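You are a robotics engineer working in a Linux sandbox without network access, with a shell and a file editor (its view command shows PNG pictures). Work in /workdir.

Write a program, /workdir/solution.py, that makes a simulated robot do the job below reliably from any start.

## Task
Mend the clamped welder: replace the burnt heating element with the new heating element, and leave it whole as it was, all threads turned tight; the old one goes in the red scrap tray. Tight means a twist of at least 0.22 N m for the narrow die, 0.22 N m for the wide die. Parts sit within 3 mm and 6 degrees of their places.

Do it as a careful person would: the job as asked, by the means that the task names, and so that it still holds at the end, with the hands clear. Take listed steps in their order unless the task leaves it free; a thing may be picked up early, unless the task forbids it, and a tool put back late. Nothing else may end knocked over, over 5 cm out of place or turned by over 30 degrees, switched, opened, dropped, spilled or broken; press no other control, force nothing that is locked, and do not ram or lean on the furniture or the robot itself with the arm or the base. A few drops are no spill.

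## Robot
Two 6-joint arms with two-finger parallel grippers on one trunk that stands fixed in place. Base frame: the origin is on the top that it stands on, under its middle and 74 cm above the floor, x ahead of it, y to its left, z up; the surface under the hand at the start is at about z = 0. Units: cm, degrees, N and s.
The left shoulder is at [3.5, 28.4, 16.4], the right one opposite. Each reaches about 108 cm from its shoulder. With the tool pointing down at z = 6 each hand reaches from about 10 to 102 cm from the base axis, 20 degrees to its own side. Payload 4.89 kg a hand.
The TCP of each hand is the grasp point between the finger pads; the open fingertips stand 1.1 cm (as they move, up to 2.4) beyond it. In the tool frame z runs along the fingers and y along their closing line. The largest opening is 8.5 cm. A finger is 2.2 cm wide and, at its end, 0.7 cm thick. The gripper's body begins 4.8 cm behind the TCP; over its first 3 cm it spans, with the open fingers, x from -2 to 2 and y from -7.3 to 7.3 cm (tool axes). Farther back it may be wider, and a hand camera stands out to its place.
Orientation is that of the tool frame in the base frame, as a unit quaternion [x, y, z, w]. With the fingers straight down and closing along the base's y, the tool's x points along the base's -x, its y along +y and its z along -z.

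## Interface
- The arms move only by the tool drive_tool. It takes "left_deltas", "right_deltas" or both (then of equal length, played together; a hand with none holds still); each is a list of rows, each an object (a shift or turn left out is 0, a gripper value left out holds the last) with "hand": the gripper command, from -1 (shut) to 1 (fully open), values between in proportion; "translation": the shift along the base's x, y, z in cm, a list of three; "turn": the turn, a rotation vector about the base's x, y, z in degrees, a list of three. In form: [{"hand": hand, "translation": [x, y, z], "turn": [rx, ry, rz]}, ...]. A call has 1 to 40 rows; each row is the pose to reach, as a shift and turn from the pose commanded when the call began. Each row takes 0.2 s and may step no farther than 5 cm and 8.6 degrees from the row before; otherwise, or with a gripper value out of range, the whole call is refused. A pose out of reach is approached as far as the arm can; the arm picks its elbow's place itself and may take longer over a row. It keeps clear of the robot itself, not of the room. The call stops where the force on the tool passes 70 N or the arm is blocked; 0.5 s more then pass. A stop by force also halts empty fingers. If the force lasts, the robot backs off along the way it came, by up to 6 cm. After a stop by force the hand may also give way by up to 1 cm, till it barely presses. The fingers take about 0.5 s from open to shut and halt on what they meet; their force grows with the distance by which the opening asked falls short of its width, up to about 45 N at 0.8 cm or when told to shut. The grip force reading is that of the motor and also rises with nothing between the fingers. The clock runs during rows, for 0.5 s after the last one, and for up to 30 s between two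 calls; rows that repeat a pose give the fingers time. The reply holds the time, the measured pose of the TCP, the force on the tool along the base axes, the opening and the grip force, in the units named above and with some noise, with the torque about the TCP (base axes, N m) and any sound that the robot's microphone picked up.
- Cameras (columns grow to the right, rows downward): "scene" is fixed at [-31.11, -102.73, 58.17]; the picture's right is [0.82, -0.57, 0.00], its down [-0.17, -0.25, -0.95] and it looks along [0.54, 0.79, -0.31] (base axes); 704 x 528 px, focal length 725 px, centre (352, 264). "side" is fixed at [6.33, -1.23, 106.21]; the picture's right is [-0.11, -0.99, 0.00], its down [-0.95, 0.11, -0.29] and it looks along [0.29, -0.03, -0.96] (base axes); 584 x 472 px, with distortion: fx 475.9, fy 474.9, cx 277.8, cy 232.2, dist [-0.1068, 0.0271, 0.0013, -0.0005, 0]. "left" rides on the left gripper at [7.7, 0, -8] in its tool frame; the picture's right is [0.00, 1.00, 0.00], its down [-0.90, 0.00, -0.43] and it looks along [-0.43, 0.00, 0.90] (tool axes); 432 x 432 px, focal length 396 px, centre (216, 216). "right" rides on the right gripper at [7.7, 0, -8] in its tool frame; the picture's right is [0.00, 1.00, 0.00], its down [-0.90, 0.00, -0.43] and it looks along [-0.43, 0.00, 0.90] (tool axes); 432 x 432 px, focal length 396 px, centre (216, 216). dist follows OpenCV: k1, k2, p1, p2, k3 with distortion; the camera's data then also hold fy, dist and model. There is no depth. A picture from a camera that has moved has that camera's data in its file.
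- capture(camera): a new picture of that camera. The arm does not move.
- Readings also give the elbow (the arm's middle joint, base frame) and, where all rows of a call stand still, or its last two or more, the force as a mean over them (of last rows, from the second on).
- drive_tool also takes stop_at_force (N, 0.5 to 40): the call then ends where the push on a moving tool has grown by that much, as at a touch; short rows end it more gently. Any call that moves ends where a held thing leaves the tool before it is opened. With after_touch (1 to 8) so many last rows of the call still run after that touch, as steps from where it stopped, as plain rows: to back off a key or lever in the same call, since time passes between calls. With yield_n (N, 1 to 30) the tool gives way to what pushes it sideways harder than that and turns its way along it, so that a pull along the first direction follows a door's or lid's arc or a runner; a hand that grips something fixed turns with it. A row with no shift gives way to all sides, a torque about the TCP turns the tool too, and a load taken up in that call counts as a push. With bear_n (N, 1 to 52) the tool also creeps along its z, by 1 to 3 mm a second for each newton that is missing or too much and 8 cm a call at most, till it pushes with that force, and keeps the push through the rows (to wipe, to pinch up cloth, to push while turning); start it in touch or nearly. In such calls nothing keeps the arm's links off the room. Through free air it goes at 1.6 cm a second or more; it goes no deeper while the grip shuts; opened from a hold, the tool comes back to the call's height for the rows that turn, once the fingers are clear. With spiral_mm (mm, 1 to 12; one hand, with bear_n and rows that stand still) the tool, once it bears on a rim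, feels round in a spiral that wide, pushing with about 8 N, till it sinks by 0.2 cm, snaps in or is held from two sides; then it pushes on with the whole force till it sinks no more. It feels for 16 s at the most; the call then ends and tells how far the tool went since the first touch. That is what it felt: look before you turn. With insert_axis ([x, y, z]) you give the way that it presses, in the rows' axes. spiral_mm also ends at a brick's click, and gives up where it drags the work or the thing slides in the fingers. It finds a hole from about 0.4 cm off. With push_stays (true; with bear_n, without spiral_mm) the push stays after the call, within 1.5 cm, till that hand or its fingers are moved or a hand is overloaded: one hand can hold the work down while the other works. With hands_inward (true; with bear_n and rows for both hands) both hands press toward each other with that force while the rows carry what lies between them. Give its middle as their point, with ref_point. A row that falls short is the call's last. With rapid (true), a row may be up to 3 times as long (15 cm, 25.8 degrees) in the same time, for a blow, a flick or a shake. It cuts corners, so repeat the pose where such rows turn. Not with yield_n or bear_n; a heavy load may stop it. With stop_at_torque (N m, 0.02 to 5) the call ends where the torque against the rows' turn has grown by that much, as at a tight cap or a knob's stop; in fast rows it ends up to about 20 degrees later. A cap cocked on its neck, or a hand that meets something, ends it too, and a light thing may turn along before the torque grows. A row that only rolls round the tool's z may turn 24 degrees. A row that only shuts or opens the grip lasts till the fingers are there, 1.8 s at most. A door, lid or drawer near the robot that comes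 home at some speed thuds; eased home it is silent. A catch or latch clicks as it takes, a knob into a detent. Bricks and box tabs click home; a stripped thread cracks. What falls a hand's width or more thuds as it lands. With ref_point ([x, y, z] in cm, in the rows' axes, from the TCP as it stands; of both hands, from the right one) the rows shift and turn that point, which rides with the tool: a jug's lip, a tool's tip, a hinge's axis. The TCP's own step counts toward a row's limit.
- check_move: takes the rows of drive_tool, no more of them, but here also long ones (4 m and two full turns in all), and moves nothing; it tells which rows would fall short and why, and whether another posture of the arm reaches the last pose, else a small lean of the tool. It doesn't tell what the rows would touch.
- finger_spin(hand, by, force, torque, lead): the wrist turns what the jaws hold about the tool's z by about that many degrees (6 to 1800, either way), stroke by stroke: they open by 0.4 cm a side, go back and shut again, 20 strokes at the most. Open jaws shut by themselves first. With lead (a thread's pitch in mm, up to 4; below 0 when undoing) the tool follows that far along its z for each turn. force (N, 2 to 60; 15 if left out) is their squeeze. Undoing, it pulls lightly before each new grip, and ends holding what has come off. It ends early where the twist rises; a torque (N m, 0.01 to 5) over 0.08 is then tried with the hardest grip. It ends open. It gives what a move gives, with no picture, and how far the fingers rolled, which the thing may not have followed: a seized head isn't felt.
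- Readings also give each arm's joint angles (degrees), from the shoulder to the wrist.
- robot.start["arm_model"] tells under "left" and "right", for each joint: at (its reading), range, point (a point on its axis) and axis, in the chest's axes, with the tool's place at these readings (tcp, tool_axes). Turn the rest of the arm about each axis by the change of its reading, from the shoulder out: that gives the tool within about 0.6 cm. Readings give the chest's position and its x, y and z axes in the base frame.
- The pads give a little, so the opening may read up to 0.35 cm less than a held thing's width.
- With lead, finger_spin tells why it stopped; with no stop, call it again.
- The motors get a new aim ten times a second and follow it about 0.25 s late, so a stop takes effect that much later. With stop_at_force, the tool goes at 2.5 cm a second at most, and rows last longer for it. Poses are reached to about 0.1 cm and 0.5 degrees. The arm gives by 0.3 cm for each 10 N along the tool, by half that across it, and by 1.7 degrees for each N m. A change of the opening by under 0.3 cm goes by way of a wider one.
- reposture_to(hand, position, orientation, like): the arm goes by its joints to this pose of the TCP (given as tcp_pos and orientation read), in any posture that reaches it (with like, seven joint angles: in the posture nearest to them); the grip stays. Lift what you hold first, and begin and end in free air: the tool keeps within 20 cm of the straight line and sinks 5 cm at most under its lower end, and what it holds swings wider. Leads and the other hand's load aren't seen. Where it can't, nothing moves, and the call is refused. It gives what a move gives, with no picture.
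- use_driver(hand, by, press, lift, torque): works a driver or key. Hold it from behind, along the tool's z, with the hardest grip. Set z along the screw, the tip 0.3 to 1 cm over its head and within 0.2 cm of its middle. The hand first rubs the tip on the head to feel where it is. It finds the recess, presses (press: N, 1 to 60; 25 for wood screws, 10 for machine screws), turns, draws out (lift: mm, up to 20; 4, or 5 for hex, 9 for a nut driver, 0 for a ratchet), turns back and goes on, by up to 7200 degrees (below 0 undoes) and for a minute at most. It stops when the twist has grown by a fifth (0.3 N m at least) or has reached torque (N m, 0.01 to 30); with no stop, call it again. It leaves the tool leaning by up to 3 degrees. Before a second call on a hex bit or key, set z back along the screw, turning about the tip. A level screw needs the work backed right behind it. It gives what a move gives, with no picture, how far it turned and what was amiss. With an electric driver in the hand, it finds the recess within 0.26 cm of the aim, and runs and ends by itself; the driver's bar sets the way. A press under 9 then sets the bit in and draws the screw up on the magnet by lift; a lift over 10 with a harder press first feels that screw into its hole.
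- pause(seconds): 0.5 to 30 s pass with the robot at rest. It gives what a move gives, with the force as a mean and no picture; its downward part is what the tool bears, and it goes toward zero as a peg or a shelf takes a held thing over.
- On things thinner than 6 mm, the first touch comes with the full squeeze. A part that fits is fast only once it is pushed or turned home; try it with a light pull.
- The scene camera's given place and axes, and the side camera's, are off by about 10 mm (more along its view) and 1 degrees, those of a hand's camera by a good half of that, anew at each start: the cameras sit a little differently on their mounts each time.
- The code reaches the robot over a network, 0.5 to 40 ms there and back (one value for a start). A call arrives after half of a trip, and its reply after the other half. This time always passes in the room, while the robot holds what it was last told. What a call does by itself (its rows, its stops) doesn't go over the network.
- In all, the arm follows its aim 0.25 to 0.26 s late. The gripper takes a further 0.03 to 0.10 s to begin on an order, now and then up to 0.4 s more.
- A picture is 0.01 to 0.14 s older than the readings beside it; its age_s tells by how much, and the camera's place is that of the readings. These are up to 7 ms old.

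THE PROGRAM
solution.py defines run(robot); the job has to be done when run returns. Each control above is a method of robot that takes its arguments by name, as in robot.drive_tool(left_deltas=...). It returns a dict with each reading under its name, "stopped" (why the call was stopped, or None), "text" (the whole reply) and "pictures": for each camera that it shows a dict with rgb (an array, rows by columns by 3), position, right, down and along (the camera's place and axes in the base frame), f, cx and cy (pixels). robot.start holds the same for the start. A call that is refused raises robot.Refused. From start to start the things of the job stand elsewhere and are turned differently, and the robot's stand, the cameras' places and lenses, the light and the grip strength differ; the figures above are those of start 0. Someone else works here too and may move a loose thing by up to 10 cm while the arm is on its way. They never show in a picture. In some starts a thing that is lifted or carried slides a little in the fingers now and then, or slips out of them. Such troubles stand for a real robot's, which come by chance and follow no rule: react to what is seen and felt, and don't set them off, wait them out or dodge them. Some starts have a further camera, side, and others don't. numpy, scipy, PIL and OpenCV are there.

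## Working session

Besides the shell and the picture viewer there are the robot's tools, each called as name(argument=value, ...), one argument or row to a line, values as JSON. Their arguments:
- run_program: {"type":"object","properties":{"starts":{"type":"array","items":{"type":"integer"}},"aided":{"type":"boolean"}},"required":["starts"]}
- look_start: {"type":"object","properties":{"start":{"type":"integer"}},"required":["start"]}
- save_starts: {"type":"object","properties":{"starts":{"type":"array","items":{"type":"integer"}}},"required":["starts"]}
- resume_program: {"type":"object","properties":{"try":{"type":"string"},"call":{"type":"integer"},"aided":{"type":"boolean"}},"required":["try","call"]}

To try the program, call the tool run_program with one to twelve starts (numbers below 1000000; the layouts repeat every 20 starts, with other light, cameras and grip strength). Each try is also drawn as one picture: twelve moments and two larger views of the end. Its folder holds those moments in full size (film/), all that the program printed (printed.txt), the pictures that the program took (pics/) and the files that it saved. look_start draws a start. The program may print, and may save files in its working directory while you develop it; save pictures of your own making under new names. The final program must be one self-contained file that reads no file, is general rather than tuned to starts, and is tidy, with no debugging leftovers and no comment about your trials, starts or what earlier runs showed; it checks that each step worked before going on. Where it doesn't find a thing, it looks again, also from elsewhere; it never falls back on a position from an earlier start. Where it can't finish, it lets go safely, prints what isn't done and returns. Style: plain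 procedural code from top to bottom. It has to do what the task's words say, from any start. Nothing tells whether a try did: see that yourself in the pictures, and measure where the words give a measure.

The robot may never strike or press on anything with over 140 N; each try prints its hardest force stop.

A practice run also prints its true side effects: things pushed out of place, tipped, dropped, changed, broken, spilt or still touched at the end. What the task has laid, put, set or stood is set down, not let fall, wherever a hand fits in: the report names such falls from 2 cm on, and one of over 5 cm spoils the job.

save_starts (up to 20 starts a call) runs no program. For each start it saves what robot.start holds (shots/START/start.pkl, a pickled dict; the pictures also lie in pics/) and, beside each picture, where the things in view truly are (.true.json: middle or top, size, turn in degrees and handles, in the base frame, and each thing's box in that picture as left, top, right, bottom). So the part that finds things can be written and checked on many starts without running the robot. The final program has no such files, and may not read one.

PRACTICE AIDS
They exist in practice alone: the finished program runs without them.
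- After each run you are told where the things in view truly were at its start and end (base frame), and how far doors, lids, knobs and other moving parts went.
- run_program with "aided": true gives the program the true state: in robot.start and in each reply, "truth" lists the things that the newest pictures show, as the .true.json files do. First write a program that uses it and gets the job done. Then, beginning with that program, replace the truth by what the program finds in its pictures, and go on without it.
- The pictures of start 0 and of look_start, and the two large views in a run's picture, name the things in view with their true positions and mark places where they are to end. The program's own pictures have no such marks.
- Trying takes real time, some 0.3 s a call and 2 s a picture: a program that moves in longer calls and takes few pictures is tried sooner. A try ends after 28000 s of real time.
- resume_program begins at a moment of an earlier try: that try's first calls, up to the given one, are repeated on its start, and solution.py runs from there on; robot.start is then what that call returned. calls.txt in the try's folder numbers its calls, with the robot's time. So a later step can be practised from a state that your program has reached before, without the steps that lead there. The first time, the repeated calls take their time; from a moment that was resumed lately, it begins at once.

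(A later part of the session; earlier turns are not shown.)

```bash
cd /workdir && cat src/00_head* src/10_geometry* src/20_shapes*
```

```text
"""Replaces the burnt heating element of the clamped welder, with the left arm and its camera.

The dies, the terminal guard, the upper half plate and the porcelain bridge come off and wait on
the table; the burnt element goes into the scrap tray; the new one goes in and the rest goes back
in the leaflet's order.  Things are found by fitting edge models of them to the pictures.
Units are cm, degrees and N; poses are 4 x 4 matrices in the base frame.
"""
import math
from contextlib import suppress
from itertools import product, repeat
from types import SimpleNamespace

import cv2
import numpy as np
from scipy import fft, ndimage
from scipy.spatial import ConvexHull
from scipy.spatial.transform import Rotation


# ---------------------------------------------------------------- poses

def frame(position=(0, 0, 0), turn=(0, 0, 0)):
    """A 4 x 4 pose from a position and a rotation vector in degrees."""
    pose = np.eye(4)
    pose[:3, :3] = Rotation.from_rotvec(np.array(turn, float), degrees=True).as_matrix()
    pose[:3, 3] = position
    return pose


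def upright(x, y, z, yaw=0.0):
    return frame((x, y, z), (0, 0, yaw))


def inverse(pose):
    return np.linalg.inv(pose)


def carry(pose, points):
    """Points given in a frame, seen from outside it."""
    return np.asarray(points, float) @ pose[:3, :3].T + pose[:3, 3]


def turn_of(pose):
    return Rotation.from_matrix(pose[:3, :3]).as_rotvec(degrees=True)


def yaw_of(pose):
    return math.degrees(math.atan2(pose[1, 0], pose[0, 0]))


def tilt_of(pose):
    return math.degrees(math.acos(np.clip(pose[2, 2], -1, 1)))


def apart(first, second):
    """Distance and angle between two poses."""
    between = inverse(first) @ second
    return np.linalg.norm(between[:3, 3]), np.linalg.norm(turn_of(between))


def raised(pose, height):
    return frame((0, 0, height)) @ pose


def at_height(pose, height):
    return raised(pose, height - pose[2, 3])


def backed_off(tool, distance):
    return tool @ frame((0, 0, -distance))


def unit(vectors):
    return vectors / (np.linalg.norm(vectors, axis=-1, keepdims=True) + 1e-12)


# ---------------------------------------------------------------- shapes
# A shape has edge samples (point, tangent and the normals of the two faces
# that meet there) and convex solids (rows of bounding planes).

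SAMPLE_STEP = 0.2
UP = np.array([0.0, 0.0, 1.0])


def samples(*columns):
    return np.stack(np.broadcast_arrays(*columns), axis=-2).reshape(-1, 4, 3)


def walk(path):
    """Evenly spaced points along a polyline in the xy plane, with their tangents."""
    path = np.c_[np.array(path, float), np.zeros(len(path))]
    sides = np.diff(path, axis=0)
    ends = np.cumsum(np.linalg.norm(sides, axis=1))
    way = np.arange(SAMPLE_STEP / 2, ends[-1], SAMPLE_STEP)
    side = np.searchsorted(ends, way)
    tangents = unit(sides)[side]
    return path[side + 1] - tangents * (ends[side] - way)[:, None], tangents


def prism(outline, low, high):
    """An upright prism over a counter-clockwise outline; its solid holds only for a convex one."""
    points, tangents = walk(outline + outline[:1])
    outward = np.cross(tangents, UP)
    corners = np.c_[outline, np.zeros(len(outline))]
    walls = unit(np.cross(np.roll(corners, -1, axis=0) - corners, UP))
    heights = np.arange(low + SAMPLE_STEP / 2, high, SAMPLE_STEP)[:, None, None]
    edges = [samples(points + high * UP, tangents, outward, UP),
             samples(points + low * UP, tangents, outward, -UP),
             samples(corners + heights * UP, UP, walls, np.roll(walls, 1, axis=0))]
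    planes = np.r_[np.c_[walls, -(walls * corners).sum(1)], [[0, 0, 1, -high], [0, 0, -1, low]]]
    return {"edges": np.concatenate(edges), "solids": [planes]}


def marking(outline, height):
    """A closed line on a level face, such as the rim of a hole; at height 0 it is on the underside."""
    points, tangents = walk(outline + outline[:1])
    face = UP if height else -UP
    return {"edges": samples(points + height * UP, tangents, face, 0.5 * face), "solids": []}


def tube(path, height, radius):
    """A round rod along a level path; only its silhouette shows."""
    points, tangents = walk(path)
    outward = np.cross(tangents, UP)

    def around(shift):
        angles = np.radians(np.arange(0, 360, 15) + shift)[:, None, None]
        return np.cos(angles) * outward + np.sin(angles) * UP

    surface = points + height * UP + radius * around(0)
    core, solids = 0.7 * radius, []
    for start, end in zip(np.array(path), np.array(path[1:])):
        side = core * unit(end - start)[::-1] * (-1, 1)
        solids += prism([start - side, end - side, end + side, start + side], height - core, height + core)["solids"]
    return {"edges": samples(surface, tangents, around(-7.5), around(7.5)), "solids": solids}


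def arc(x, y, radius, first, last, count):
    return [(x + radius * math.cos(a), y + radius * math.sin(a))
            for a in np.radians(np.linspace(first, last, count))]


def circle(x, y, radius):
    return arc(x, y, radius, 0, 360, 37)[:-1]


def oblong(near, far, half_width, y=0.0):
    return [(near, y - half_width), (far, y - half_width), (far, y + half_width), (near, y + half_width)]


def rounded(length, width, radius):
    x, y = length / 2 - radius, width / 2 - radius
    return (arc(x, y, radius, 0, 90, 5) + arc(-x, y, radius, 90, 180, 5)
            + arc(-x, -y, radius, 180, 270, 5) + arc(x, -y, radius, 270, 360, 5))


def joined(*shapes):
    return {"edges": np.concatenate([shape["edges"] for shape in shapes]),
            "solids": [solid for shape in shapes for solid in shape["solids"]]}


def posed(shape, pose):
    edges = shape["edges"] @ pose[:3, :3].T
    edges[:, 0] += pose[:3, 3]
    return {"edges": edges, "solids": [solid @ inverse(pose) for solid in shape["solids"]]}


def unseen(shape):
    """A shape that hides and blocks but whose edges aren't looked for."""
    return {"edges": shape["edges"][:0], "solids": shape["solids"]}


def block(near, far, half_width, low, high, y=0.0):
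    return unseen(prism(oblong(near, far, half_width, y), low, high))


def wire(shape):
    """A shape whose edges are looked for but which hides nothing."""
    return {"edges": shape["edges"], "solids": []}


def visible_edges(shape, eye, screens=()):
    """The edge samples that show from the point eye, past the shape itself and the screens."""
    edges = shape["edges"]
    rays = eye - edges[:, 0]
    facing = (edges[:, 2:] * rays[:, None]).sum(2) > 0
    sharp = (edges[:, 2] * edges[:, 3]).sum(1) < 0.7
    edges = edges[(facing[:, 0] != facing[:, 1]) | (sharp & facing[:, 0])]
    for planes in [*shape["solids"], *screens]:
        depth = edges[:, 0] @ planes[:, :3].T + planes[:, 3] + 0.02
        rate = (eye - edges[:, 0]) @ planes[:, :3].T + 1e-9
        crossing = -depth / rate
        enters = np.where(rate < 0, crossing, 0).max(1, initial=0)
        leaves = np.where(rate > 0, crossing, 1).min(1, initial=1)
        edges = edges[enters >= leaves]
    return edges


def clearance(points, solids):
    """About how far each point is outside all the solids, up to 5 cm."""
    middle, half = (points.max(0) + points.min(0)) / 2, np.ptp(points, axis=0) / 2
    least = np.full(len(points), 5.0)
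    for planes in solids:
        if (planes[:, :3] @ middle + planes[:, 3] - np.abs(planes[:, :3]) @ half).max() < 5:
            least = np.minimum(least, (planes[:, :3] @ points.T + planes[:, 3:]).max(0))
    return least


def tops(points, solids, margin=0.0):
    """For each point, the top of the highest solid over or under it; the solids are grown by margin."""
    top = np.full(len(points), -np.inf)
    for planes in solids:
        slopes = planes[:, 2] + 1e-9
        levels = (margin - planes[:, 3] - points[:, :2] @ planes[:, :2].T) / slopes
        low, high = levels[:, slopes < 0].max(1), levels[:, slopes > 0].min(1)
        top = np.where(low < high, np.maximum(top, high), top)
    return top


def lattice(low, high, step=1.0):
    """Points that fill a box."""
    ticks = [np.linspace(first, last, 2 + int((last - first) / step)) for first, last in zip(low, high)]
    return np.stack(np.meshgrid(*ticks), axis=-1).reshape(-1, 3)


# ---------------------------------------------------------------- the things of the job
# The welder's frame lies on the table under the middle of the heating plate, with x towards
# the handle.  A part's frame lies under its middle and is parallel to the welder's when fitted.

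def guard_shape(length=4.55, half=2.79, height=3.6, wall=0.2):
    section = [(-half, 0), (wall - half, 0), (wall - half, height - wall), (half - wall, height - wall),
               (half - wall, 0), (half, 0), (half, height), (-half, height)]
    lying = frame(turn=(0, 0, 90)) @ frame(turn=(90, 0, 0))
    return joined(posed(wire(prism(section, -length / 2, length / 2)), lying),
                  block(-length / 2, length / 2, half, height - wall, height),
                  *[block(-length / 2, length / 2, wall / 2, 0, height, side * (half - wall / 2)) for side in (-1, 1)])


FLANGE = 7.54
PLATE_OUTLINE = [(-8.5, -1.28), (-6.4, -2.8), (8.5, -2.8), (8.5, 2.8), (-6.4, 2.8), (-8.5, 1.28)]
PLATE = joined(prism(PLATE_OUTLINE, 0, 1.2), *[marking(circle(x, 0, 0.46), z) for x in (-4, 4) for z in (0, 1.2)],
               *[marking(arc(-5.35, 0, y, 90, 270, 9) + [(8.5, -y), (8.5, y)], 0) for y in (1.3, 2.06)])
BRIDGE = joined(prism(oblong(-0.7, 0.7, 2.2), 0, 1.2),
                *[marking(circle(0, y, 0.25), z) for y in (-0.6, 0.6) for z in (0, 1.2)])
ELEMENT = joined(tube([(FLANGE - 0.26, 1.7)] + arc(-7.8, 0, 1.7, 90, 270, 7) + [(FLANGE - 0.26, -1.7)], 0.29, 0.29),
                 prism(oblong(FLANGE - 0.26, FLANGE + 0.26, 2.39), 0, 1.9),
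                 *[tube([(FLANGE + 0.26, y), (9.95, y)], 0.29, 0.3) for y in (-1.7, 1.7)])
TRAY_FLOOR = 0.4
TRAY = joined(wire(prism(rounded(25, 10, 1.0), 0, 2.2)), block(-12, 12, 4.6, 0, TRAY_FLOOR),
              *[block(-12, 12, 0.25, 0, 2.2, y) for y in (-4.7, 4.7)],
              *[block(x - 0.25, x + 0.25, 4.5, 0, 2.2) for x in (-12.2, 12.2)])
BODY = joined(prism(oblong(-9, 27.95, 5), 0, 0.8),
              *[marking(circle(-8.2, y, 0.4), 0.85) for y in (-4.2, 4.2)],
              unseen(prism(PLATE_OUTLINE, 3.0, 4.2)),
              *[block(x - 0.35, x + 0.35, 0.35, 4.2, 6.4) for x in (-4, 4)],
              *[block(x - 1.25, x + 1.25, 2.0, 0.8, 3.0) for x in (-5, 5)],
              block(8.5, 13.6, 2.3, 2.6, 3.6), block(11.05, 11.35, 0.75, 3.6, 5.3),
              block(13.6, 19, 3.0, 1.8, 6.6), block(19, 28.5, 1.9, 1.8, 6.1), block(20.1, 21.9, 3.5, 0.8, 7.2))


def pinch(axis, width, *middles):
    """Pairs of opposite faces that the fingers can close on: a frame between them whose y is the axis, and the width."""
    turn = {"x": (0, 0, 90), "y": (0, 0, 0), "z": (90, 0, 0)}[axis]
    return [(frame(middle, turn), width) for middle in middles]


def part(shape, size, tint, seat=(0, 0), grip=None, pinches=(), push=8, symmetry=360, twin=np.eye(4)):
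    """size: length, width and height; tint: its colour against the grey of the dies; seat: x and z in the welder;
    grip: x and z of the fingertips; push: the force that seats it; symmetry: the turn after which it looks
    the same, 0 if it is round; twin: a turn after which it only has nearly the same outline."""
    edges, size = shape["edges"], np.array(size)
    return SimpleNamespace(
        shape=shape, size=size, tint=np.array(tint), seat=frame((seat[0], 0, seat[1])), grip=grip, pinches=pinches,
        push=push, symmetry=symmetry, twin=twin, middle=size[2] / 2 * UP,
        skin=edges[:, 0] - 0.15 * (edges[:, 2] + edges[:, 3]), radii=np.sqrt(size @ size - size ** 2) / 2.5,
        bulk=lattice(size * (-0.5, -0.5, 0), size * (0.5, 0.5, 1)))


def flipped(height):
    return frame((0, 0, height), (180, 0, 0))


def die(width, bore, height, tint, x, tips):
    shape = joined(prism(circle(0, 0, width / 2), 0, height),
                   marking(circle(0, 0, bore / 2), height), marking(circle(0, 0, 0.4), 0))
    pinches = pinch("y", width, (0, 0, height / 2)) + pinch("z", height, (0.3 * width, 0, height / 2))
    return part(shape, (width, width, height), tint, (x, 5.4), (0, tips), pinches, symmetry=0, twin=flipped(height))


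def element(tint):
    pinches = (pinch("y", 4.78, (FLANGE, 0, 0.95)) + pinch("y", 3.98, *[(x, 0, 0.29) for x in (-4, 1, 5)])
               + pinch("x", 0.52, *[(FLANGE, y, 1.3) for y in (-1.5, 0, 1.5)]))
    return part(ELEMENT, (19.8, 4.78, 1.9), tint, (2.39, 3.8), (FLANGE + 0.1, 0.4), pinches, twin=flipped(0.58))


NARROW, WIDE, GUARD, UPPER = "narrow die", "wide die", "terminal guard", "upper half plate"
PORCELAIN, BURNT, NEW, SCRAP = "porcelain bridge", "burnt heating element", "new heating element", "scrap tray"
PARTS = {
    NARROW: die(3.5, 2.5, 2.88, (0, 0, 0.1), -4, 0.8),
    WIDE: die(5.0, 4.12, 3.54, (0, 0, 0), 4, 1.0),
    GUARD: part(guard_shape(), (4.55, 5.58, 3.6), (-0.17, 0.06, 0.15), (11.1, 2.65), (0, 1.4),
                pinch("y", 5.58, (0, 0, 1.8)) + pinch("x", 4.55, (0, 0, 3.3), (0, -2.4, 2), (0, 2.4, 2)),
                push=14, symmetry=180),
    UPPER: part(PLATE, (17, 5.6, 1.2), (0.01, -0.02, 0.6), (0, 4.2), (0, 0.2),
                pinch("y", 5.6, *[(x, 0, 0.6) for x in (-5.5, -3, 0, 3, 6.5)])
                + pinch("z", 1.2, *[(x, y, 0.6) for x in (-5.5, 0, 6.5) for y in (-1.9, 1.9)], (-8, 0, 0.6)),
                twin=flipped(1.2)),
    PORCELAIN: part(BRIDGE, (1.4, 4.4, 1.2), (0.04, -0.04, 0.8), (11.2, 4.5), (0.4, 0.2),
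                    pinch("y", 4.4, (0, 0, 0.6)) + pinch("x", 1.4, *[(0, y, 0.6) for y in (-1.4, 0, 1.4)])
                    + pinch("z", 1.2, *[(0, y, 0.6) for y in (-1.4, 0, 1.4)]),
                    symmetry=180, twin=frame((-0.6, 0, 0.6), (0, 90, 0))),
    BURNT: element((0.14, -0.07, -0.7)),
    NEW: element((0.04, -0.08, 0.65)),
    SCRAP: part(TRAY, (25, 10, 2.2), (0.95, -0.09, -0.35), symmetry=180),
}
WELDER = joined(BODY, posed(prism(PLATE_OUTLINE, 0, 2.4), frame((0, 0, 3.0))),
                *[posed(PARTS[name].shape, PARTS[name].seat) for name in (NARROW, WIDE, GUARD)])

TOOL_DOWN = frame(turn=(0, 180, 0))
WIDEST = 8.5


def tip_reach(gap):
    """How far the fingertips stand beyond the TCP at this opening."""
    return float(np.interp(gap, [2, 3.5, 5.05, 5.63, 7.05, 8.53], [2.4, 2.29, 2.09, 1.97, 1.62, 1.06]))


def fingers(gap, margin):
    """The two fingers in the tool's frame, grown by a margin."""
    inner, outer, tip = gap / 2 - margin, gap / 2 + 0.7 + margin, tip_reach(gap) + margin
    side = [(inner, -6), (outer + 2.6, -6), (outer + 2.6, tip - 4.5), (outer, tip), (inner, tip)]
    finger = posed(prism(side, -1.1 - margin, 1.1 + margin), frame(turn=(90, 0, 0)))
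    return joined(*[posed(finger, frame(turn=(0, 0, turn))) for turn in (-90, 90)])


def hand_points(gap):
    """Points on the fingers and, with some margin, round the palm, the camera and the wrist, in the tool's frame."""
    finger = lattice((-1.1, 0, -7), (1.1, 1, 0), 0.55)
    finger[:, 1] = gap / 2 + finger[:, 1] * np.interp(finger[:, 2], (-4.5, -2, 0), (3.3, 1.3, 0.7))
    finger[:, 2] += tip_reach(gap)
    return np.concatenate([finger, finger * (1, -1, 1), lattice((-2.2, -7.5, -7.8), (2.2, 7.5, -4.6), 2.5),
                           lattice((5, -2.6, -12), (10.6, 2.6, -6.4), 2.5), lattice((-5.5, -4.5, -24), (4.5, 4.5, -9), 4.5)])
```

```bash
cd /workdir && cat src/40_motion* src/55_gripping*
```

```text
# ---------------------------------------------------------------- moving the arm

SHOULDER = np.array([6.0, 42.0, 16.4])
UPPER_ARM, FOREARM, WRIST_OFFSET, WRIST_DROP, HAND_LENGTH = 42.5, 39.2, 13.4, 10.0, 24.2
WRIST_RANGE = 168
ELBOW_ROOM, SHOULDER_ROOM = 51.3, 26.5
HIGH, LOW, ROOM, SAG = 12.5, 3.0, 1.2, 0.12
EMPTY = 0.2


class Setback(Exception):
    """A step didn't work out."""


def reading_pose(reply, hand):
    pose = frame(reply[hand + "_tcp_pos"])
    pose[:3, :3] = Rotation.from_quat(reply[hand + "_orientation"]).as_matrix()
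    return pose


def read(job, reply):
    job.reply = reply
    job.tool = reading_pose(reply, "left")
    job.gap = reply["left_finger_gap"]
    job.wrist = reply["left_joint angles"][-1]


def drive(job, rows, **options):
    """Plays rows on the left arm and tells whether all of them ran.  Notices a part that is lost or has turned."""
    read(job, job.robot.drive_tool(left_deltas=rows, **options))
    if job.held:
        name = job.held
        job.places[name] = job.tool @ job.in_hand
        if abs(job.gap - job.held_width) > 0.3:
            read(job, job.robot.drive_tool(left_deltas=[{"hand": -1.0}]))
            job.held_width = job.gap
            if job.gap > EMPTY:
                raise Setback(f"the {name} has turned in the fingers")
            job.held = None
            raise Setback(f"the {name} slipped out of the fingers")
    return job.reply["stopped"] is None


def rows_through(start, poses):
    """The rows that lead from start through the poses; their turns may go past half a turn."""
    rows, last = [], np.zeros(3)
    for pose in poses:
        turn = turn_of(pose @ inverse(start))
        last = min(turn, turn - 360 * unit(turn), key=lambda option: math.dist(option, last))
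        rows.append({"translation": (pose[:3, 3] - start[:3, 3]).tolist(), "turn": last.tolist()})
    return rows


def wrist_of(tool):
    return carry(tool, (0, 0, -HAND_LENGTH))


def arm_heading(tool):
    """The direction in which the arm stretches to reach this pose."""
    x, y, _ = wrist_of(tool) - SHOULDER
    return math.degrees(math.atan2(y, x) + math.asin(min(1, WRIST_OFFSET / math.hypot(x, y))))


def wrist_axis(tool):
    """The direction of the short link from the end of the forearm to the wrist."""
    return unit(np.cross(tool[:3, 2], upright(0, 0, 0, arm_heading(tool))[:3, 1]))


def forearm_end(tool):
    return wrist_of(tool) - WRIST_DROP * wrist_axis(tool)


def leftmost(tool):
    """How far to the left the elbow or the wrist stands at this pose."""
    out = upright(0, 0, 0, arm_heading(tool))[:3, 0]
    end = forearm_end(tool) - SHOULDER
    span = math.hypot(end @ out, end[2])
    bend = math.acos(np.clip((UPPER_ARM ** 2 + span ** 2 - FOREARM ** 2) / (2 * UPPER_ARM * span), -1, 1))
    elbow = UPPER_ARM * math.cos(math.atan2(end[2], end @ out) + bend)
    return SHOULDER[1] + max(elbow * out[1], (end @ out) * out[1] - 2)


def off_the_wall(job, tool, pivot):
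    """The pose, leaned about the point pivot as far as it takes to keep the arm off the wall on the left."""
    limit = SHOULDER[1] + 5 if job.welder is None else job.welder[1, 3] + ELBOW_ROOM
    for lean in range(30):
        leaned = frame(pivot, (lean, lean, 0)) @ frame(-pivot) @ tool
        if leftmost(leaned) < limit:
            break
    return leaned


def wrist_angle(tool):
    x, y, _ = -wrist_axis(tool) @ tool[:3, :3]
    return math.degrees(math.atan2(y, x))


def at_wrist(tool, angle):
    """The same tool pose, rolled so that the wrist stands at this angle."""
    return tool @ upright(0, 0, 0, wrist_angle(tool) - angle)


def pivot_of(job):
    """The point of the tool that moves straight: the middle of the held part, or else the TCP."""
    return job.in_hand[:3, 3] * bool(job.held)


def course(start, end, pivot, step=3.5, turn=7.5):
    """Poses from start to end: the point pivot of the tool goes straight, and the wrist stays in its range."""
    swing = wrist_angle(end) + arm_heading(end) - wrist_angle(start) - arm_heading(start)
    lean = turn_of(inverse(upright(0, 0, 0, swing) @ start) @ end)
    first, last = carry(start, pivot), carry(end, pivot)
    count = math.ceil(max(np.linalg.norm(last - first) / step, (abs(swing) + np.linalg.norm(lean)) / turn) - 0.01)
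    poses = []
    for share in np.arange(1, count + 1) / max(count, 1):
        pose = upright(0, 0, 0, swing * share) @ start @ frame(turn=lean * share)
        pose[:3, 3] += first + (last - first) * share - carry(pose, pivot)
        poses.append(pose)
    return poses


def route(job, targets, step=3.5):
    return [off_the_wall(job, pose, pose[:3, 3]) for start, end in zip([job.tool, *targets], targets)
            for pose in course(start, end, pivot_of(job), step)]


def go(job, *targets):
    """Moves through the targets and comes to rest."""
    poses = [job.tool]
    for pose in route(job, targets):
        poses += course(poses[-1], pose, pivot_of(job), 3.7, 7.9)
    poses.append(poses[-1])
    for first in range(0, len(poses) - 1, 22):
        leg = poses[first + 1:first + 23]
        if not drive(job, rows_through(poses[first], leg)):
            raise Setback("the arm was stopped on its way")
        distance, angle = apart(job.tool, leg[-1])
        if distance > 1.5 or angle > 5:
            raise Setback("the arm fell short of its aim")


def settle(job, target, tolerance):
    """Goes to a pose and corrects what the arm has missed it by, sideways and at the held part's middle."""
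    go(job, target)
    for _ in range(6):
        shift = (carry(target, pivot_of(job)) - carry(job.tool, pivot_of(job))) * (1, 1, 0)
        turn = turn_of(target @ inverse(job.tool))
        turn *= np.abs(turn) > (0.45, 0.45, 0.25)
        if np.abs(shift).max() < tolerance and not turn.any():
            break
        drive(job, [{"translation": (0.7 * shift).tolist(), "turn": (0.7 * turn).tolist()}] * 2)


def surroundings(job, name):
    """The solids of the welder and of all the things but this one."""
    others = [posed(PARTS[other].shape, pose) for other, pose in job.places.items() if other != name]
    return joined(posed(BODY, job.welder), *others)["solids"]


def over_everything(job, tool):
    """The pose at the least height where the hand and its load clear all things, even if the load sags."""
    load = carry(tool @ job.in_hand, PARTS[job.held].bulk)
    load[:, 2] -= SAG * np.maximum(np.linalg.norm(load[:, :2] - tool[:2, 3], axis=1) - 4, 0)
    points = np.r_[load, carry(tool, hand_points(job.gap))]
    ground = np.maximum(tops(points, surroundings(job, job.held), ROOM), job.table + LOW)
    return raised(tool, (ground - points[:, 2]).max())


def in_lane(pose, x):
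    """The leaflet stands behind the welder, so turns and sideways ways are made no farther out than x."""
    return frame((min(0, x - pose[0, 3]), 0, 0)) @ pose


def travel(job, target):
    """Takes the empty hand up, across and down to the target."""
    height = max(job.table + HIGH, job.tool[2, 3], target[2, 3])
    ends = [at_height(job.tool, height), at_height(target, height)]
    far = job.welder is not None and abs(target[1, 3] - job.tool[1, 3]) > 10
    go(job, ends[0], *[in_lane(pose, job.welder[0, 3] + 9) for pose in ends if far], ends[1], target)


def transport(job, place):
    """Carries the held part over a place, low over what lies on the way, and turns it at the lower end."""
    grip = inverse(job.in_hand)
    ends = [job.tool @ job.in_hand, place]
    if np.linalg.norm((ends[0] - place)[:2, 3]) > 3:
        start, end = [in_lane(pose, max(job.welder[0, 3], SHOULDER[0] + SHOULDER_ROOM)) for pose in ends]
        low, high = sorted((start, end), key=lambda pose: pose[2, 3])
        swing = arm_heading(frame(low[:3, 3] - high[:3, 3]) @ high @ grip) - arm_heading(high @ grip)
        ends[1:1] = [start, upright(*low[:3, 3], swing) @ frame(-high[:3, 3]) @ high, end]
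    poses = route(job, [at_height(pose, ends[0][2, 3]) @ grip for pose in ends[1:]], 1.8)
    poses = [over_everything(job, pose) for pose in [job.tool, *poses]]
    heights = ndimage.maximum_filter1d([pose[2, 3] for pose in poses], 3)
    go(job, *map(at_height, poses, heights), poses[-1])


def arm_has_room(job, tool):
    """Whether at this pose the wrist is in its range and clear of the table, the leaflet, the walls and the shoulder."""
    x, y, z = wrist_of(tool)
    return (math.dist((x, y), SHOULDER[:2]) > (19 if z > job.table + 35 else SHOULDER_ROOM - 3)
            and abs(wrist_angle(tool)) < WRIST_RANGE and min(z, forearm_end(tool)[2]) > job.table + 15
            and x < job.welder[0, 3] + min(27, 0.75 * (z - job.table)) and leftmost(tool) < job.welder[1, 3] + ELBOW_ROOM)


def reachable(job, target):
    if not arm_has_room(job, target):
        return False
    poses = course(job.tool, at_height(target, max(target[2, 3], job.table + HIGH)), np.zeros(3), 14, 30)
    reply = job.robot.check_move(left_deltas=rows_through(job.tool, [*poses, target]))
    return "every row is in reach" in reply["text"]


def feel(job, shift, force, step):
    """Moves straight in steps until the push has grown by force.  Tells whether it touched."""
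    count = min(40, math.ceil(np.linalg.norm(shift) / step))
    rows = [{"translation": (np.array(shift) * (i + 1) / count).tolist()} for i in range(count)]
    return not drive(job, rows, stop_at_force=force)


def roll(job, angle, rise=0.0, step=23.8, **options):
    """Turns the hand about the vertical through the held part, rising evenly meanwhile."""
    axis = carry(job.tool, pivot_of(job))
    count = max(1, math.ceil(abs(angle) / step))
    poses = [upright(*axis + rise * share * UP, angle * share) @ frame(-axis) @ job.tool
             for share in np.arange(1, count + 1) / count]
    return drive(job, rows_through(job.tool, poses), **options)


def open_to(job, gap):
    job.held = None
    if abs(job.gap - gap) > 0.3:
        drive(job, [{"hand": min(1.0, 2 * gap / WIDEST - 1)}])


def shut_on(job, name, width, in_hand, tolerance=0.4):
    opening = job.gap
    drive(job, [{"hand": -1.0}])
    if job.gap < EMPTY or abs(job.gap - width) > tolerance:
        open_to(job, opening)
        raise Setback(f"the fingers didn't close on the {name}")
    job.held, job.held_width, job.in_hand = name, job.gap, in_hand


def stow_right_arm(job):
    tool = reading_pose(job.reply, "right")
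    shift = np.array([55, -52, 42]) - tool[:3, 3]
    count = math.ceil(np.linalg.norm(shift) / 4) + 1
    rows = [{"translation": (shift * (i + 1) / count).tolist()} for i in range(count)]
    read(job, job.robot.drive_tool(right_deltas=rows))


# ---------------------------------------------------------------- choosing grips and places

MAP_CELLS, MAP_CELL = 220, 0.5
STEEPEST = math.cos(math.radians(58))


def usual_grip(name):
    """The tool's pose in the part's frame for the grip that fits it: across its width, from above."""
    x, tips = PARTS[name].grip
    return frame((x, 0, tips + tip_reach(PARTS[name].size[1]))) @ TOOL_DOWN


def hold(name, pose, grip, width, up=UP, usual=False, skew=0.0):
    """A way to take a part that lies at pose: the tool in the part's frame, the width between the fingers,
    the direction of the part that is to point up when it is laid down, and how far askew the fingers meet it."""
    opening = min(WIDEST, width + 1.25 + abs(skew) / 25)
    return SimpleNamespace(name=name, pose=pose, grip=grip, width=width, up=up, usual=usual, skew=skew, opening=opening)


def usual_hold(name, pose, rise=0.0):
    return hold(name, pose, raised(usual_grip(name), rise), PARTS[name].size[1], usual=True)


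def same_looking(name, pose):
    """The poses in which a part looks as it does in this one, the least turned first."""
    if PARTS[name].symmetry:
        return [pose @ upright(0, 0, 0, turn) for turn in range(0, 360, PARTS[name].symmetry)]
    if 10 < tilt_of(pose) < 170:
        pose = pose @ upright(0, 0, 0, math.degrees(math.atan2(pose[2, 1], pose[2, 0])))
    return [pose @ upright(0, 0, 0, turn) for turn in sorted(range(-180, 180, 20), key=abs)]


def approaches():
    """Poses of the fingertips in the frame of a pinch, how far askew they meet it, and what speaks against each."""
    pitch, flip, skew, aside, depth = np.array(list(product(
        range(0, 360, 5), (0, 180), (0, -12, 12, -24, 24), (-0.8, -0.4, 0, 0.4, 0.8), (0.15, 0.5, 0.9, 1.4)))).T
    poses = np.tile(np.eye(4), (len(pitch), 1, 1))
    poses[:, :3, :3] = Rotation.from_euler("YZX", np.c_[pitch, flip, skew], degrees=True).as_matrix()
    poses[:, :3, 3] = aside[:, None] * poses[:, :3, 0] + depth[:, None] * poses[:, :3, 2]
    return poses, skew, 0.15 * np.abs(skew) + np.abs(aside) + 1.5 * np.abs(depth - 0.9)


def lowest(points, directions):
    """The least height of the points for each of many directions that may be up."""
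    return (directions @ points[ConvexHull(points).vertices].T).min(1)


def layings(name, grips, hand):
    """For each grip, the best way to lay the part down: what speaks against it, and the direction to point up.

    Upright is best.  A part that can't get there in one go is laid on a side, and righted with the next grip.
    """
    thing, ups, costs = PARTS[name], [], []
    for face, tilt in product([*np.eye(3), *-np.eye(3)], (0, 0.3, 0.7, 1.2)):
        height = np.abs(face) @ thing.size
        if height > 2 * thing.size.min():
            continue
        up = unit(face - tilt * grips[:, :3, 2])
        up_for_tool = np.einsum("ni,nij->nj", up, grips[:, :3, :3])
        level = (up * grips[:, :3, 3]).sum(1)
        floor = np.minimum(lowest(thing.bulk, up), level + lowest(hand, up_for_tool))
        drop = up @ thing.middle - floor - height / 2
        settles = np.linalg.norm((up - np.outer(up @ face, face)) / thing.size, axis=1) < 0.5 * (up @ face) / height
        clear = level + lowest(hand[hand[:, 2] < -2], up_for_tool) > floor + 1.0
        rank = 1 - (abs(face[2]) if name == PORCELAIN else face[2]) + 0.3 * abs(face[1])
        cost = 12 * rank + 3 * drop + 4 * (1 + up_for_tool[:, 2])
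        costs.append(np.where(settles & clear & (drop < 2.8) & (-up_for_tool[:, 2] > STEEPEST), cost, np.inf))
        ups.append(up)
    return np.min(costs, axis=0), np.array(ups)[np.argmin(costs, axis=0), np.arange(len(grips))]


def holds(job, name):
    """All ways to take a loose part, with what speaks against each, in that order."""
    thing, poses = PARTS[name], same_looking(name, job.places[name])
    if tilt_of(poses[0]) < 30:
        for rise, (number, pose) in product((0, 0.25, 0.5), enumerate(poses)):
            yield 0.05 * number + 4 * rise - 10, usual_hold(name, pose, rise)
    tips, skews, faults = approaches()
    found = []
    for pose, (middle, width) in product(poses[:1] if thing.symmetry else poses, thing.pinches):
        hand = hand_points(width + 1.25)
        grips = middle @ tips @ frame((0, 0, -tip_reach(width)))
        tools = pose @ grips
        free = (-tools[:, 2, 2] > STEEPEST) & (tools[:, 2, 3] + lowest(hand, tools[:, 2, :3]) > job.table)
        costs, ups = layings(name, grips[free], hand)
        costs += faults[free] + 4 * (1 + tools[free, 2, 2]) + 0.2 * np.linalg.norm(middle[:3, 3] - thing.middle)
        found += zip(costs, repeat(pose), grips[free], repeat(width), ups, skews[free])
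    for cost, pose, grip, width, up, skew in sorted(found, key=lambda entry: entry[0]):
        if cost < math.inf:
            yield cost, hold(name, pose, grip, width, up, skew=skew)


def room_round(job, points, solids):
    return min(points[:, 2].min() - job.table, clearance(points, solids).min())


def choose_hold(job, name):
    """The best way to take a loose part that has room, is in reach and isn't like one that has failed."""
    solids = surroundings(job, name)
    with_itself = solids + posed(PARTS[name].shape, job.places[name])["solids"]
    usable = []
    for cost, option in holds(job, name):
        if usable and cost > usable[0][0]:
            best = usable.pop(0)[1]
            if reachable(job, best.pose @ best.grip):
                return best
        tool = option.pose @ option.grip
        if not arm_has_room(job, tool):
            continue
        room = room_round(job, carry(tool, hand_points(option.opening)), with_itself)
        if room > 0.08 and room_round(job, carry(tool, hand_points(option.width)), solids) > 0.08:
            failures = sum(np.less(apart(tool, failed), (1.5, 25)).all() for failed in job.failed)
            usable.append((cost + 6 * max(0, 0.4 - room) + 14 * failures, option))
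            usable.sort(key=lambda entry: entry[0])
    if not usable:
        raise Setback(f"there is no room to grip the {name}")
    return usable[0][1]


def way_out(job):
    """The shortest slide after which a held part and the hand can rise without catching under something."""
    solids = surroundings(job, job.held)
    points = np.r_[carry(job.places[job.held], PARTS[job.held].shape["edges"][::5, 0]), carry(job.tool, hand_points(job.gap))]

    def cost(slide):
        shifts = np.r_[np.linspace(0, slide, 5)[1:], slide + np.outer(np.arange(0.5, 4, 0.5), UP)]
        return 0.03 * np.linalg.norm(slide) - min(0.3, *[clearance(points + shift, solids).min() for shift in shifts])

    return min([0.5 * UP] + [(x, y, 0.5) for radius in (1, 2, 3, 4, 5) for x, y in arc(0, 0, radius, 0, 330, 12)], key=cost)


def rests(held):
    """The poses in which a part may be laid down on a point of the table, its length along x first."""
    across = np.eye(3)[0 if abs(held.up[1]) > 0.9 else 1]
    ahead = unit(np.cross(across, held.up))
    rest = np.eye(4)
    rest[:3, :3] = ahead, np.cross(held.up, ahead), held.up
    rest = rest @ frame(-PARTS[held.name].middle)
    points = np.r_[PARTS[held.name].bulk, carry(held.grip, hand_points(held.width))]
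    rest = raised(rest, -carry(rest, points)[:, 2].min())
    return [upright(0, 0, 0, yaw) @ rest for yaw in ([0] if held.usual else [0, 180, 90, -90])]


def can_lay(job, held, place, margin):
    """Whether the arm can lay a part down in this pose, with this margin round the hand."""
    tool = place @ held.grip
    room = clearance(carry(raised(tool, 0.6), hand_points(held.opening)), surroundings(job, held.name)).min()
    return room > margin and reachable(job, tool) and reachable(job, raised(tool, 10))


def map_table(job):
    """Marks, on a grid in the welder's frame, where the first pictures show the colour of the bare table."""
    grid = level_grid((0, 0), MAP_CELLS, MAP_CELL, 0.0)
    layers = [resample(view, job.mount, carry(job.welder, grid), cv2.blur(view["rgb"], (5, 5))) for view in job.survey]
    colours, seen = map(np.array, zip(*layers))
    hues = colours / (colours.sum(3, keepdims=True) + 10.0)
    beside_welder = seen & (np.abs(grid[..., 1]) > 6) & (np.abs(grid[..., 1]) < 13)
    covered = seen & (np.linalg.norm(hues - np.median(hues[beside_welder], axis=0), axis=3) > 0.018)
    job.bare = seen.any(0) & ~ndimage.binary_opening(covered.any(0), np.ones((2, 2)))


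def free_spot(job, held, avoid=()):
    """A pose for a part on the bare table, near its seat and with room for the hand round it."""
    grid = level_grid((0, 0), MAP_CELLS, MAP_CELL, 0.0)
    points = carry(job.welder, grid)
    empty = job.bare & ~((np.abs(grid[..., 0] - 10.5) < 19.5) & (np.abs(grid[..., 1]) < 5))
    taken = [*job.places.items(), *job.spots.items()] if held.usual else job.places.items()
    for name, pose in [entry for entry in taken if entry[0] != held.name] + [(held.name, pose) for pose in avoid]:
        outline = carry(inverse(job.welder) @ pose, PARTS[name].bulk)[:, :2] / MAP_CELL + MAP_CELLS // 2
        empty &= cv2.fillConvexPoly(np.ones(empty.shape, np.uint8), cv2.convexHull(np.int32(outline.round())), 0) > 0

    def room(length, width):
        return ndimage.minimum_filter(empty, (int(width / MAP_CELL) | 1, int(length / MAP_CELL) | 1), mode="constant")

    options = []
    for number, rest in enumerate(rests(held)):
        length, width, _ = np.ptp(carry(rest, PARTS[held.name].bulk), axis=0)
        costs = np.linalg.norm(grid - PARTS[held.name].seat[:3, 3] + (0, 12, 0), axis=2) + 8 * number
        costs += 1.5 * np.maximum(36 - np.hypot(points[..., 0] - SHOULDER[0], np.abs(points[..., 1]) - SHOULDER[1]), 0)
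        costs += 12 * ~room(length + 5, width + 8) + 12 * ~room(length + 14, width + 8) * (not held.usual)
        fits = room(length + 2.5, width + 5.5) & (points[..., 0] > 15) & (points[..., 1] > -24) & (grid[..., 0] > -45)
        options += zip(costs[fits], grid[fits], repeat(number), repeat(rest))
    tried = []
    for _, spot, number, rest in sorted(options, key=lambda entry: entry[0]):
        if all(math.dist((*spot, 9 * number), other) > 2.5 for other in tried):
            tried.append((*spot, 9 * number))
            if can_lay(job, held, job.welder @ frame(spot) @ rest, 0.8):
                return job.welder @ frame(spot) @ rest
    raise Setback(f"there is no room for the {held.name} on the table")
```

```bash
cd /workdir && cat src/60_job*
```

```text
# ---------------------------------------------------------------- handling the parts

STROKE = 2 * 164
THREAD_PITCH, THREAD_LENGTH = 0.125, 0.8
STROKE_RISE = THREAD_PITCH * STROKE / 360
TIGHT = 0.40
TRIES = 10


def is_seated(job, name, distance=0.25, angle=3.0):
    seat = seat_of(job, name)
    off, turn = apart(facing_like(name, job.places[name], seat), seat)
    return off < distance and turn < angle


def on_stud(job, name):
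    off = inverse(seat_of(job, name)) @ job.places[name]
    return name in (NARROW, WIDE) and np.linalg.norm(off[:2, 3]) < 0.4 and off[2, 3] < 1.2 and tilt_of(off) < 8


def regrip_die(job, name, tool, wrist):
    """Lets the die go, rolls the wrist to an end of its range and grips it again."""
    width = PARTS[name].size[1]
    open_to(job, width + 1.2)
    roll(job, wrist - job.wrist)
    go(job, at_wrist(tool, wrist_angle(job.tool)))
    shut_on(job, name, width, inverse(usual_grip(name)))


def unscrew(job, name):
    """Turns a die off its stud, stroke by stroke, until it follows a light pull."""
    tool = job.places[name] @ usual_grip(name)
    for stroke in range(14):
        regrip_die(job, name, raised(tool, stroke * STROKE_RISE), -STROKE / 2)
        roll(job, STROKE, STROKE_RISE)
        if not feel(job, (0, 0, 1.2), 10, 0.15):
            job.strokes[name] = max(job.strokes.get(name, 0), stroke + 1)
            return
    raise Setback(f"the {name} doesn't come off")


def release(job):
    open_to(job, job.held_width + 1.1)
    go(job, backed_off(job.tool, 6))
    open_to(job, WIDEST)


def pick(job, name):
    """Grips a part where it lies and lifts it free."""
    fitted = is_seated(job, name, 0.4, 4) or on_stud(job, name)
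    seat = at_height(seat_of(job, name), job.places[name][2, 3])
    job.hold = held = usual_hold(name, seat) if fitted else choose_hold(job, name)
    job.failed.append(held.pose @ held.grip)
    open_to(job, WIDEST)
    travel(job, backed_off(held.pose @ held.grip, 6))
    seen = confirm(job, name, held.pose, snap(job), job.views.pop(name, ()))
    job.places[name] = seat if fitted else seen
    tool = job.places[name] @ held.grip

    open_to(job, held.opening)
    go(job, backed_off(tool, 4))
    if feel(job, tool[:3, 3] - job.tool[:3, 3], 8, 0.4) and apart(job.tool, tool)[0] > 0.4:
        raise Setback(f"something is in the way of the fingers at the {name}")
    if on_stud(job, name):
        unscrew(job, name)
    else:
        settle(job, tool, 0.08)
        in_hand = inverse(job.tool) @ job.places[name]
        in_hand[1, 3] = inverse(held.grip)[1, 3]
        shut_on(job, name, held.width, in_hand, 0.4 + abs(held.skew) / 25)
    start = job.tool
    caught = not fitted and feel(job, way_out(job), 20, 0.4)
    if caught or feel(job, UP * max((over_everything(job, job.tool) - job.tool)[2, 3], 0.2), 35, 0.4):
        feel(job, (start - job.tool)[:3, 3] - 0.1 * UP, 35, 0.4)
        release(job)
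        raise Setback(f"the {name} doesn't come free")
    job.failed.pop()


def lower(job, place, force):
    """Lowers the held part, slowly at the last, until it bears on something.  Returns how far over the place that is."""
    way = (place - job.places[job.held])[2, 3]
    touched = feel(job, (0, 0, min(way + 0.6, -0.1)), force, 0.3) or feel(job, (0, 0, -2.2), force, 0.1)
    return (job.places[job.held] - place)[2, 3] if touched else -math.inf


def set_down(job, place):
    """Carries the held part over a place and lowers it until it stands there.  Tells whether that worked."""
    name, exact = job.held, job.hold.usual
    transport(job, place)
    if exact:
        measure_in_hand(job)
        transport(job, place)
    if abs(lower(job, place, 3.5)) > (0.5 if exact else 1.5):
        return False
    release(job)
    job.places[name] = confirm(job, name, place, snap(job)) if exact else place
    return True


def park(job):
    """Sets the held part down on a free spot of the table."""
    name, tried = job.held, []
    while len(tried) < 3:
        tried.append(free_spot(job, job.hold, tried))
        if set_down(job, tried[-1]):
            job.spots[name] = job.places[name]
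            return
    raise Setback(f"the {name} can't be set down")


def scrap(job):
    """Lays the held element into the tray."""
    name, tray = job.held, facing_like(SCRAP, job.places[SCRAP], job.welder)
    for rest in rests(job.hold)[:2]:
        rest = raised(rest, TRAY_FLOOR)
        if can_lay(job, job.hold, tray @ rest, 0.1):
            transport(job, tray @ rest)
            job.places[SCRAP] = tray = confirm(job, SCRAP, tray, snap(job), job.views.pop(SCRAP, ()))
            if set_down(job, tray @ rest):
                return
    raise Setback(f"the {name} doesn't go into the tray")


def hover(job, place):
    """Brings the held part exactly over a place, allowing for how it sits in the fingers."""
    transport(job, place)
    measure_in_hand(job)
    settle(job, over_everything(job, place @ inverse(job.in_hand)), 0.035)


NUDGES = [frame((x, y, 0)) for x, y in [(0, 0), (0, 0), (-0.1, 0), (0.1, 0), (0, 0.08), (0, -0.08), (-0.2, 0), (0.2, 0)]]


def fit_part(job):
    """Lowers the held part into its seat, and checks there that it sits right."""
    name = job.held
    seat = seat_of(job, name)
    for nudge in NUDGES:
        hover(job, seat @ nudge)
        lower(job, seat, PARTS[name].push)
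        if job.places[name][2, 3] < seat[2, 3] + 0.2:
            break
    else:
        raise Setback(f"the {name} doesn't go into its seat")
    release(job)
    job.places[name] = confirm(job, name, seat, snap(job))
    if not is_seated(job, name):
        raise Setback(f"the {name} doesn't sit right")


def twist(job):
    """The torque with which the hand turns a die on."""
    return job.reply["left_wrist_torque"][2]


def screw_on(job):
    """Starts the held die on its stud, runs it down and turns it tight."""
    name = job.held
    seat = seat_of(job, name)
    for nudge in NUDGES:
        hover(job, at_wrist(seat @ nudge @ usual_grip(name), STROKE / 2) @ inverse(usual_grip(name)))
        if np.linalg.norm(job.in_hand[:2, 3]) > 0.3 or tilt_of(job.in_hand @ TOOL_DOWN) > 3:
            raise Setback(f"the {name} sits askew in the fingers")
        lower(job, raised(seat, THREAD_LENGTH), 5)
        height = job.places[name][2, 3]
        drive(job, [{"translation": [0, 0, -0.15]}])
        roll(job, -STROKE, -STROKE_RISE)
        if feel(job, (0, 0, 1.0), 10, 0.1):
            break
    else:
        raise Setback(f"the {name} doesn't take the thread")

    tool = at_height(seat, height) @ usual_grip(name)
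    for stroke in range(1, 14):
        regrip_die(job, name, raised(tool, -stroke * STROKE_RISE), STROKE / 2)
        if stroke < job.strokes[name] - 1:
            ran = roll(job, -STROKE, -STROKE_RISE, stop_at_torque=0.2)
        else:
            ran = roll(job, 40 - STROKE, -STROKE_RISE, step=8, stop_at_torque=0.12)
        while not ran and twist(job) < TIGHT and job.wrist > 2 - WRIST_RANGE:
            drive(job, [{"turn": [0, 0, -2.5]}] * 2)
        if twist(job) >= TIGHT:
            break
    else:
        raise Setback(f"the {name} doesn't get tight")
    print(f"{name}: tight at {twist(job):.2f} N m")
    release(job)
    job.places[name] = seat


def lower_and_release(job):
    feel(job, (0, 0, job.table - job.tool[2, 3]), 5, 0.4)
    release(job)


def let_go(job):
    """Empties the hand in the safest way that works, and lifts it."""
    if job.held:
        job.hold.usual, job.hold.grip = False, inverse(job.in_hand)
        in_place = on_stud(job, job.held) or is_seated(job, job.held, 0.6, 6)
        for way in (release if in_place else park, lower_and_release, release):
            if job.held:
                with suppress(Setback):
                    way(job)
    with suppress(Setback):
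        clear = backed_off(job.tool, 4)
        go(job, clear, at_height(clear, max(clear[2, 3], job.table + HIGH)))


def move_part(job, name, put, *sought):
    """Finds the sought things, picks a part and puts it with the given step.

    A part that can't be taken with its usual grip is first laid on the table; after a setback all is sought anew.
    """
    for attempt in range(TRIES):
        try:
            for thing in dict.fromkeys([*sought, name] if attempt else sought):
                locate(job, thing)
            pick(job, name)
            if job.hold.usual or put is scrap:
                put(job)
                return
            park(job)
        except Setback as setback:
            print(f"setback: {setback}")
            let_go(job)
    raise Setback(f"too many setbacks with the {name}")


# ---------------------------------------------------------------- the job

def prepare(job):
    stow_right_arm(job)
    find_welder(job)
    map_table(job)
    for name in (NARROW, WIDE, GUARD, UPPER, PORCELAIN, BURNT):
        job.places[name] = seat_of(job, name)
    for name in (SCRAP, NEW):
        note_from_survey(job, name)
    for name in (UPPER, GUARD, PORCELAIN, WIDE, NARROW):
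        job.spots[name] = free_spot(job, usual_hold(name, job.places[name]))


def new_job(robot):
    """All that is known of the arm, the held part and the things on the table."""
    job = SimpleNamespace(
        robot=robot, chance=np.random.default_rng(0), mount=np.eye(4), grey=None, survey=[], views={},
        welder=None, table=0.0, bare=None, places={}, spots={}, strokes={}, failed=[],
        held=None, hold=None, held_width=0.0, in_hand=np.eye(4))
    read(job, robot.start)
    job.camera_in_tool = inverse(job.tool) @ make_view(robot.start["pictures"]["left"], job.tool, job.gap)["camera"]
    return job


def run(robot):
    job = new_job(robot)
    steps = [("find the welder", prepare, ())]
    steps += [(f"take off the {name}", move_part, (name, park)) for name in (NARROW, WIDE, GUARD, UPPER, PORCELAIN)]
    steps += [(f"put the {BURNT} in the tray", move_part, (BURNT, scrap, SCRAP)),
              (f"fit the {NEW}", move_part, (NEW, fit_part, NEW))]
    steps += [(f"fit the {name}", move_part, (name, fit_part)) for name in (PORCELAIN, UPPER, GUARD)]
    steps += [(f"screw on the {name}", move_part, (name, screw_on)) for name in (WIDE, NARROW)]
    for number, (title, step, arguments) in enumerate(steps):
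        try:
            step(job, *arguments)
        except (Setback, robot.Refused) as setback:
            print(f"Stopped: {setback}. Not done: " + "; ".join(title for title, _, _ in steps[number:]) + ".")
            let_go(job)
            return
    go(job, raised(job.tool, 12))
    print("The welder is mended.")
```

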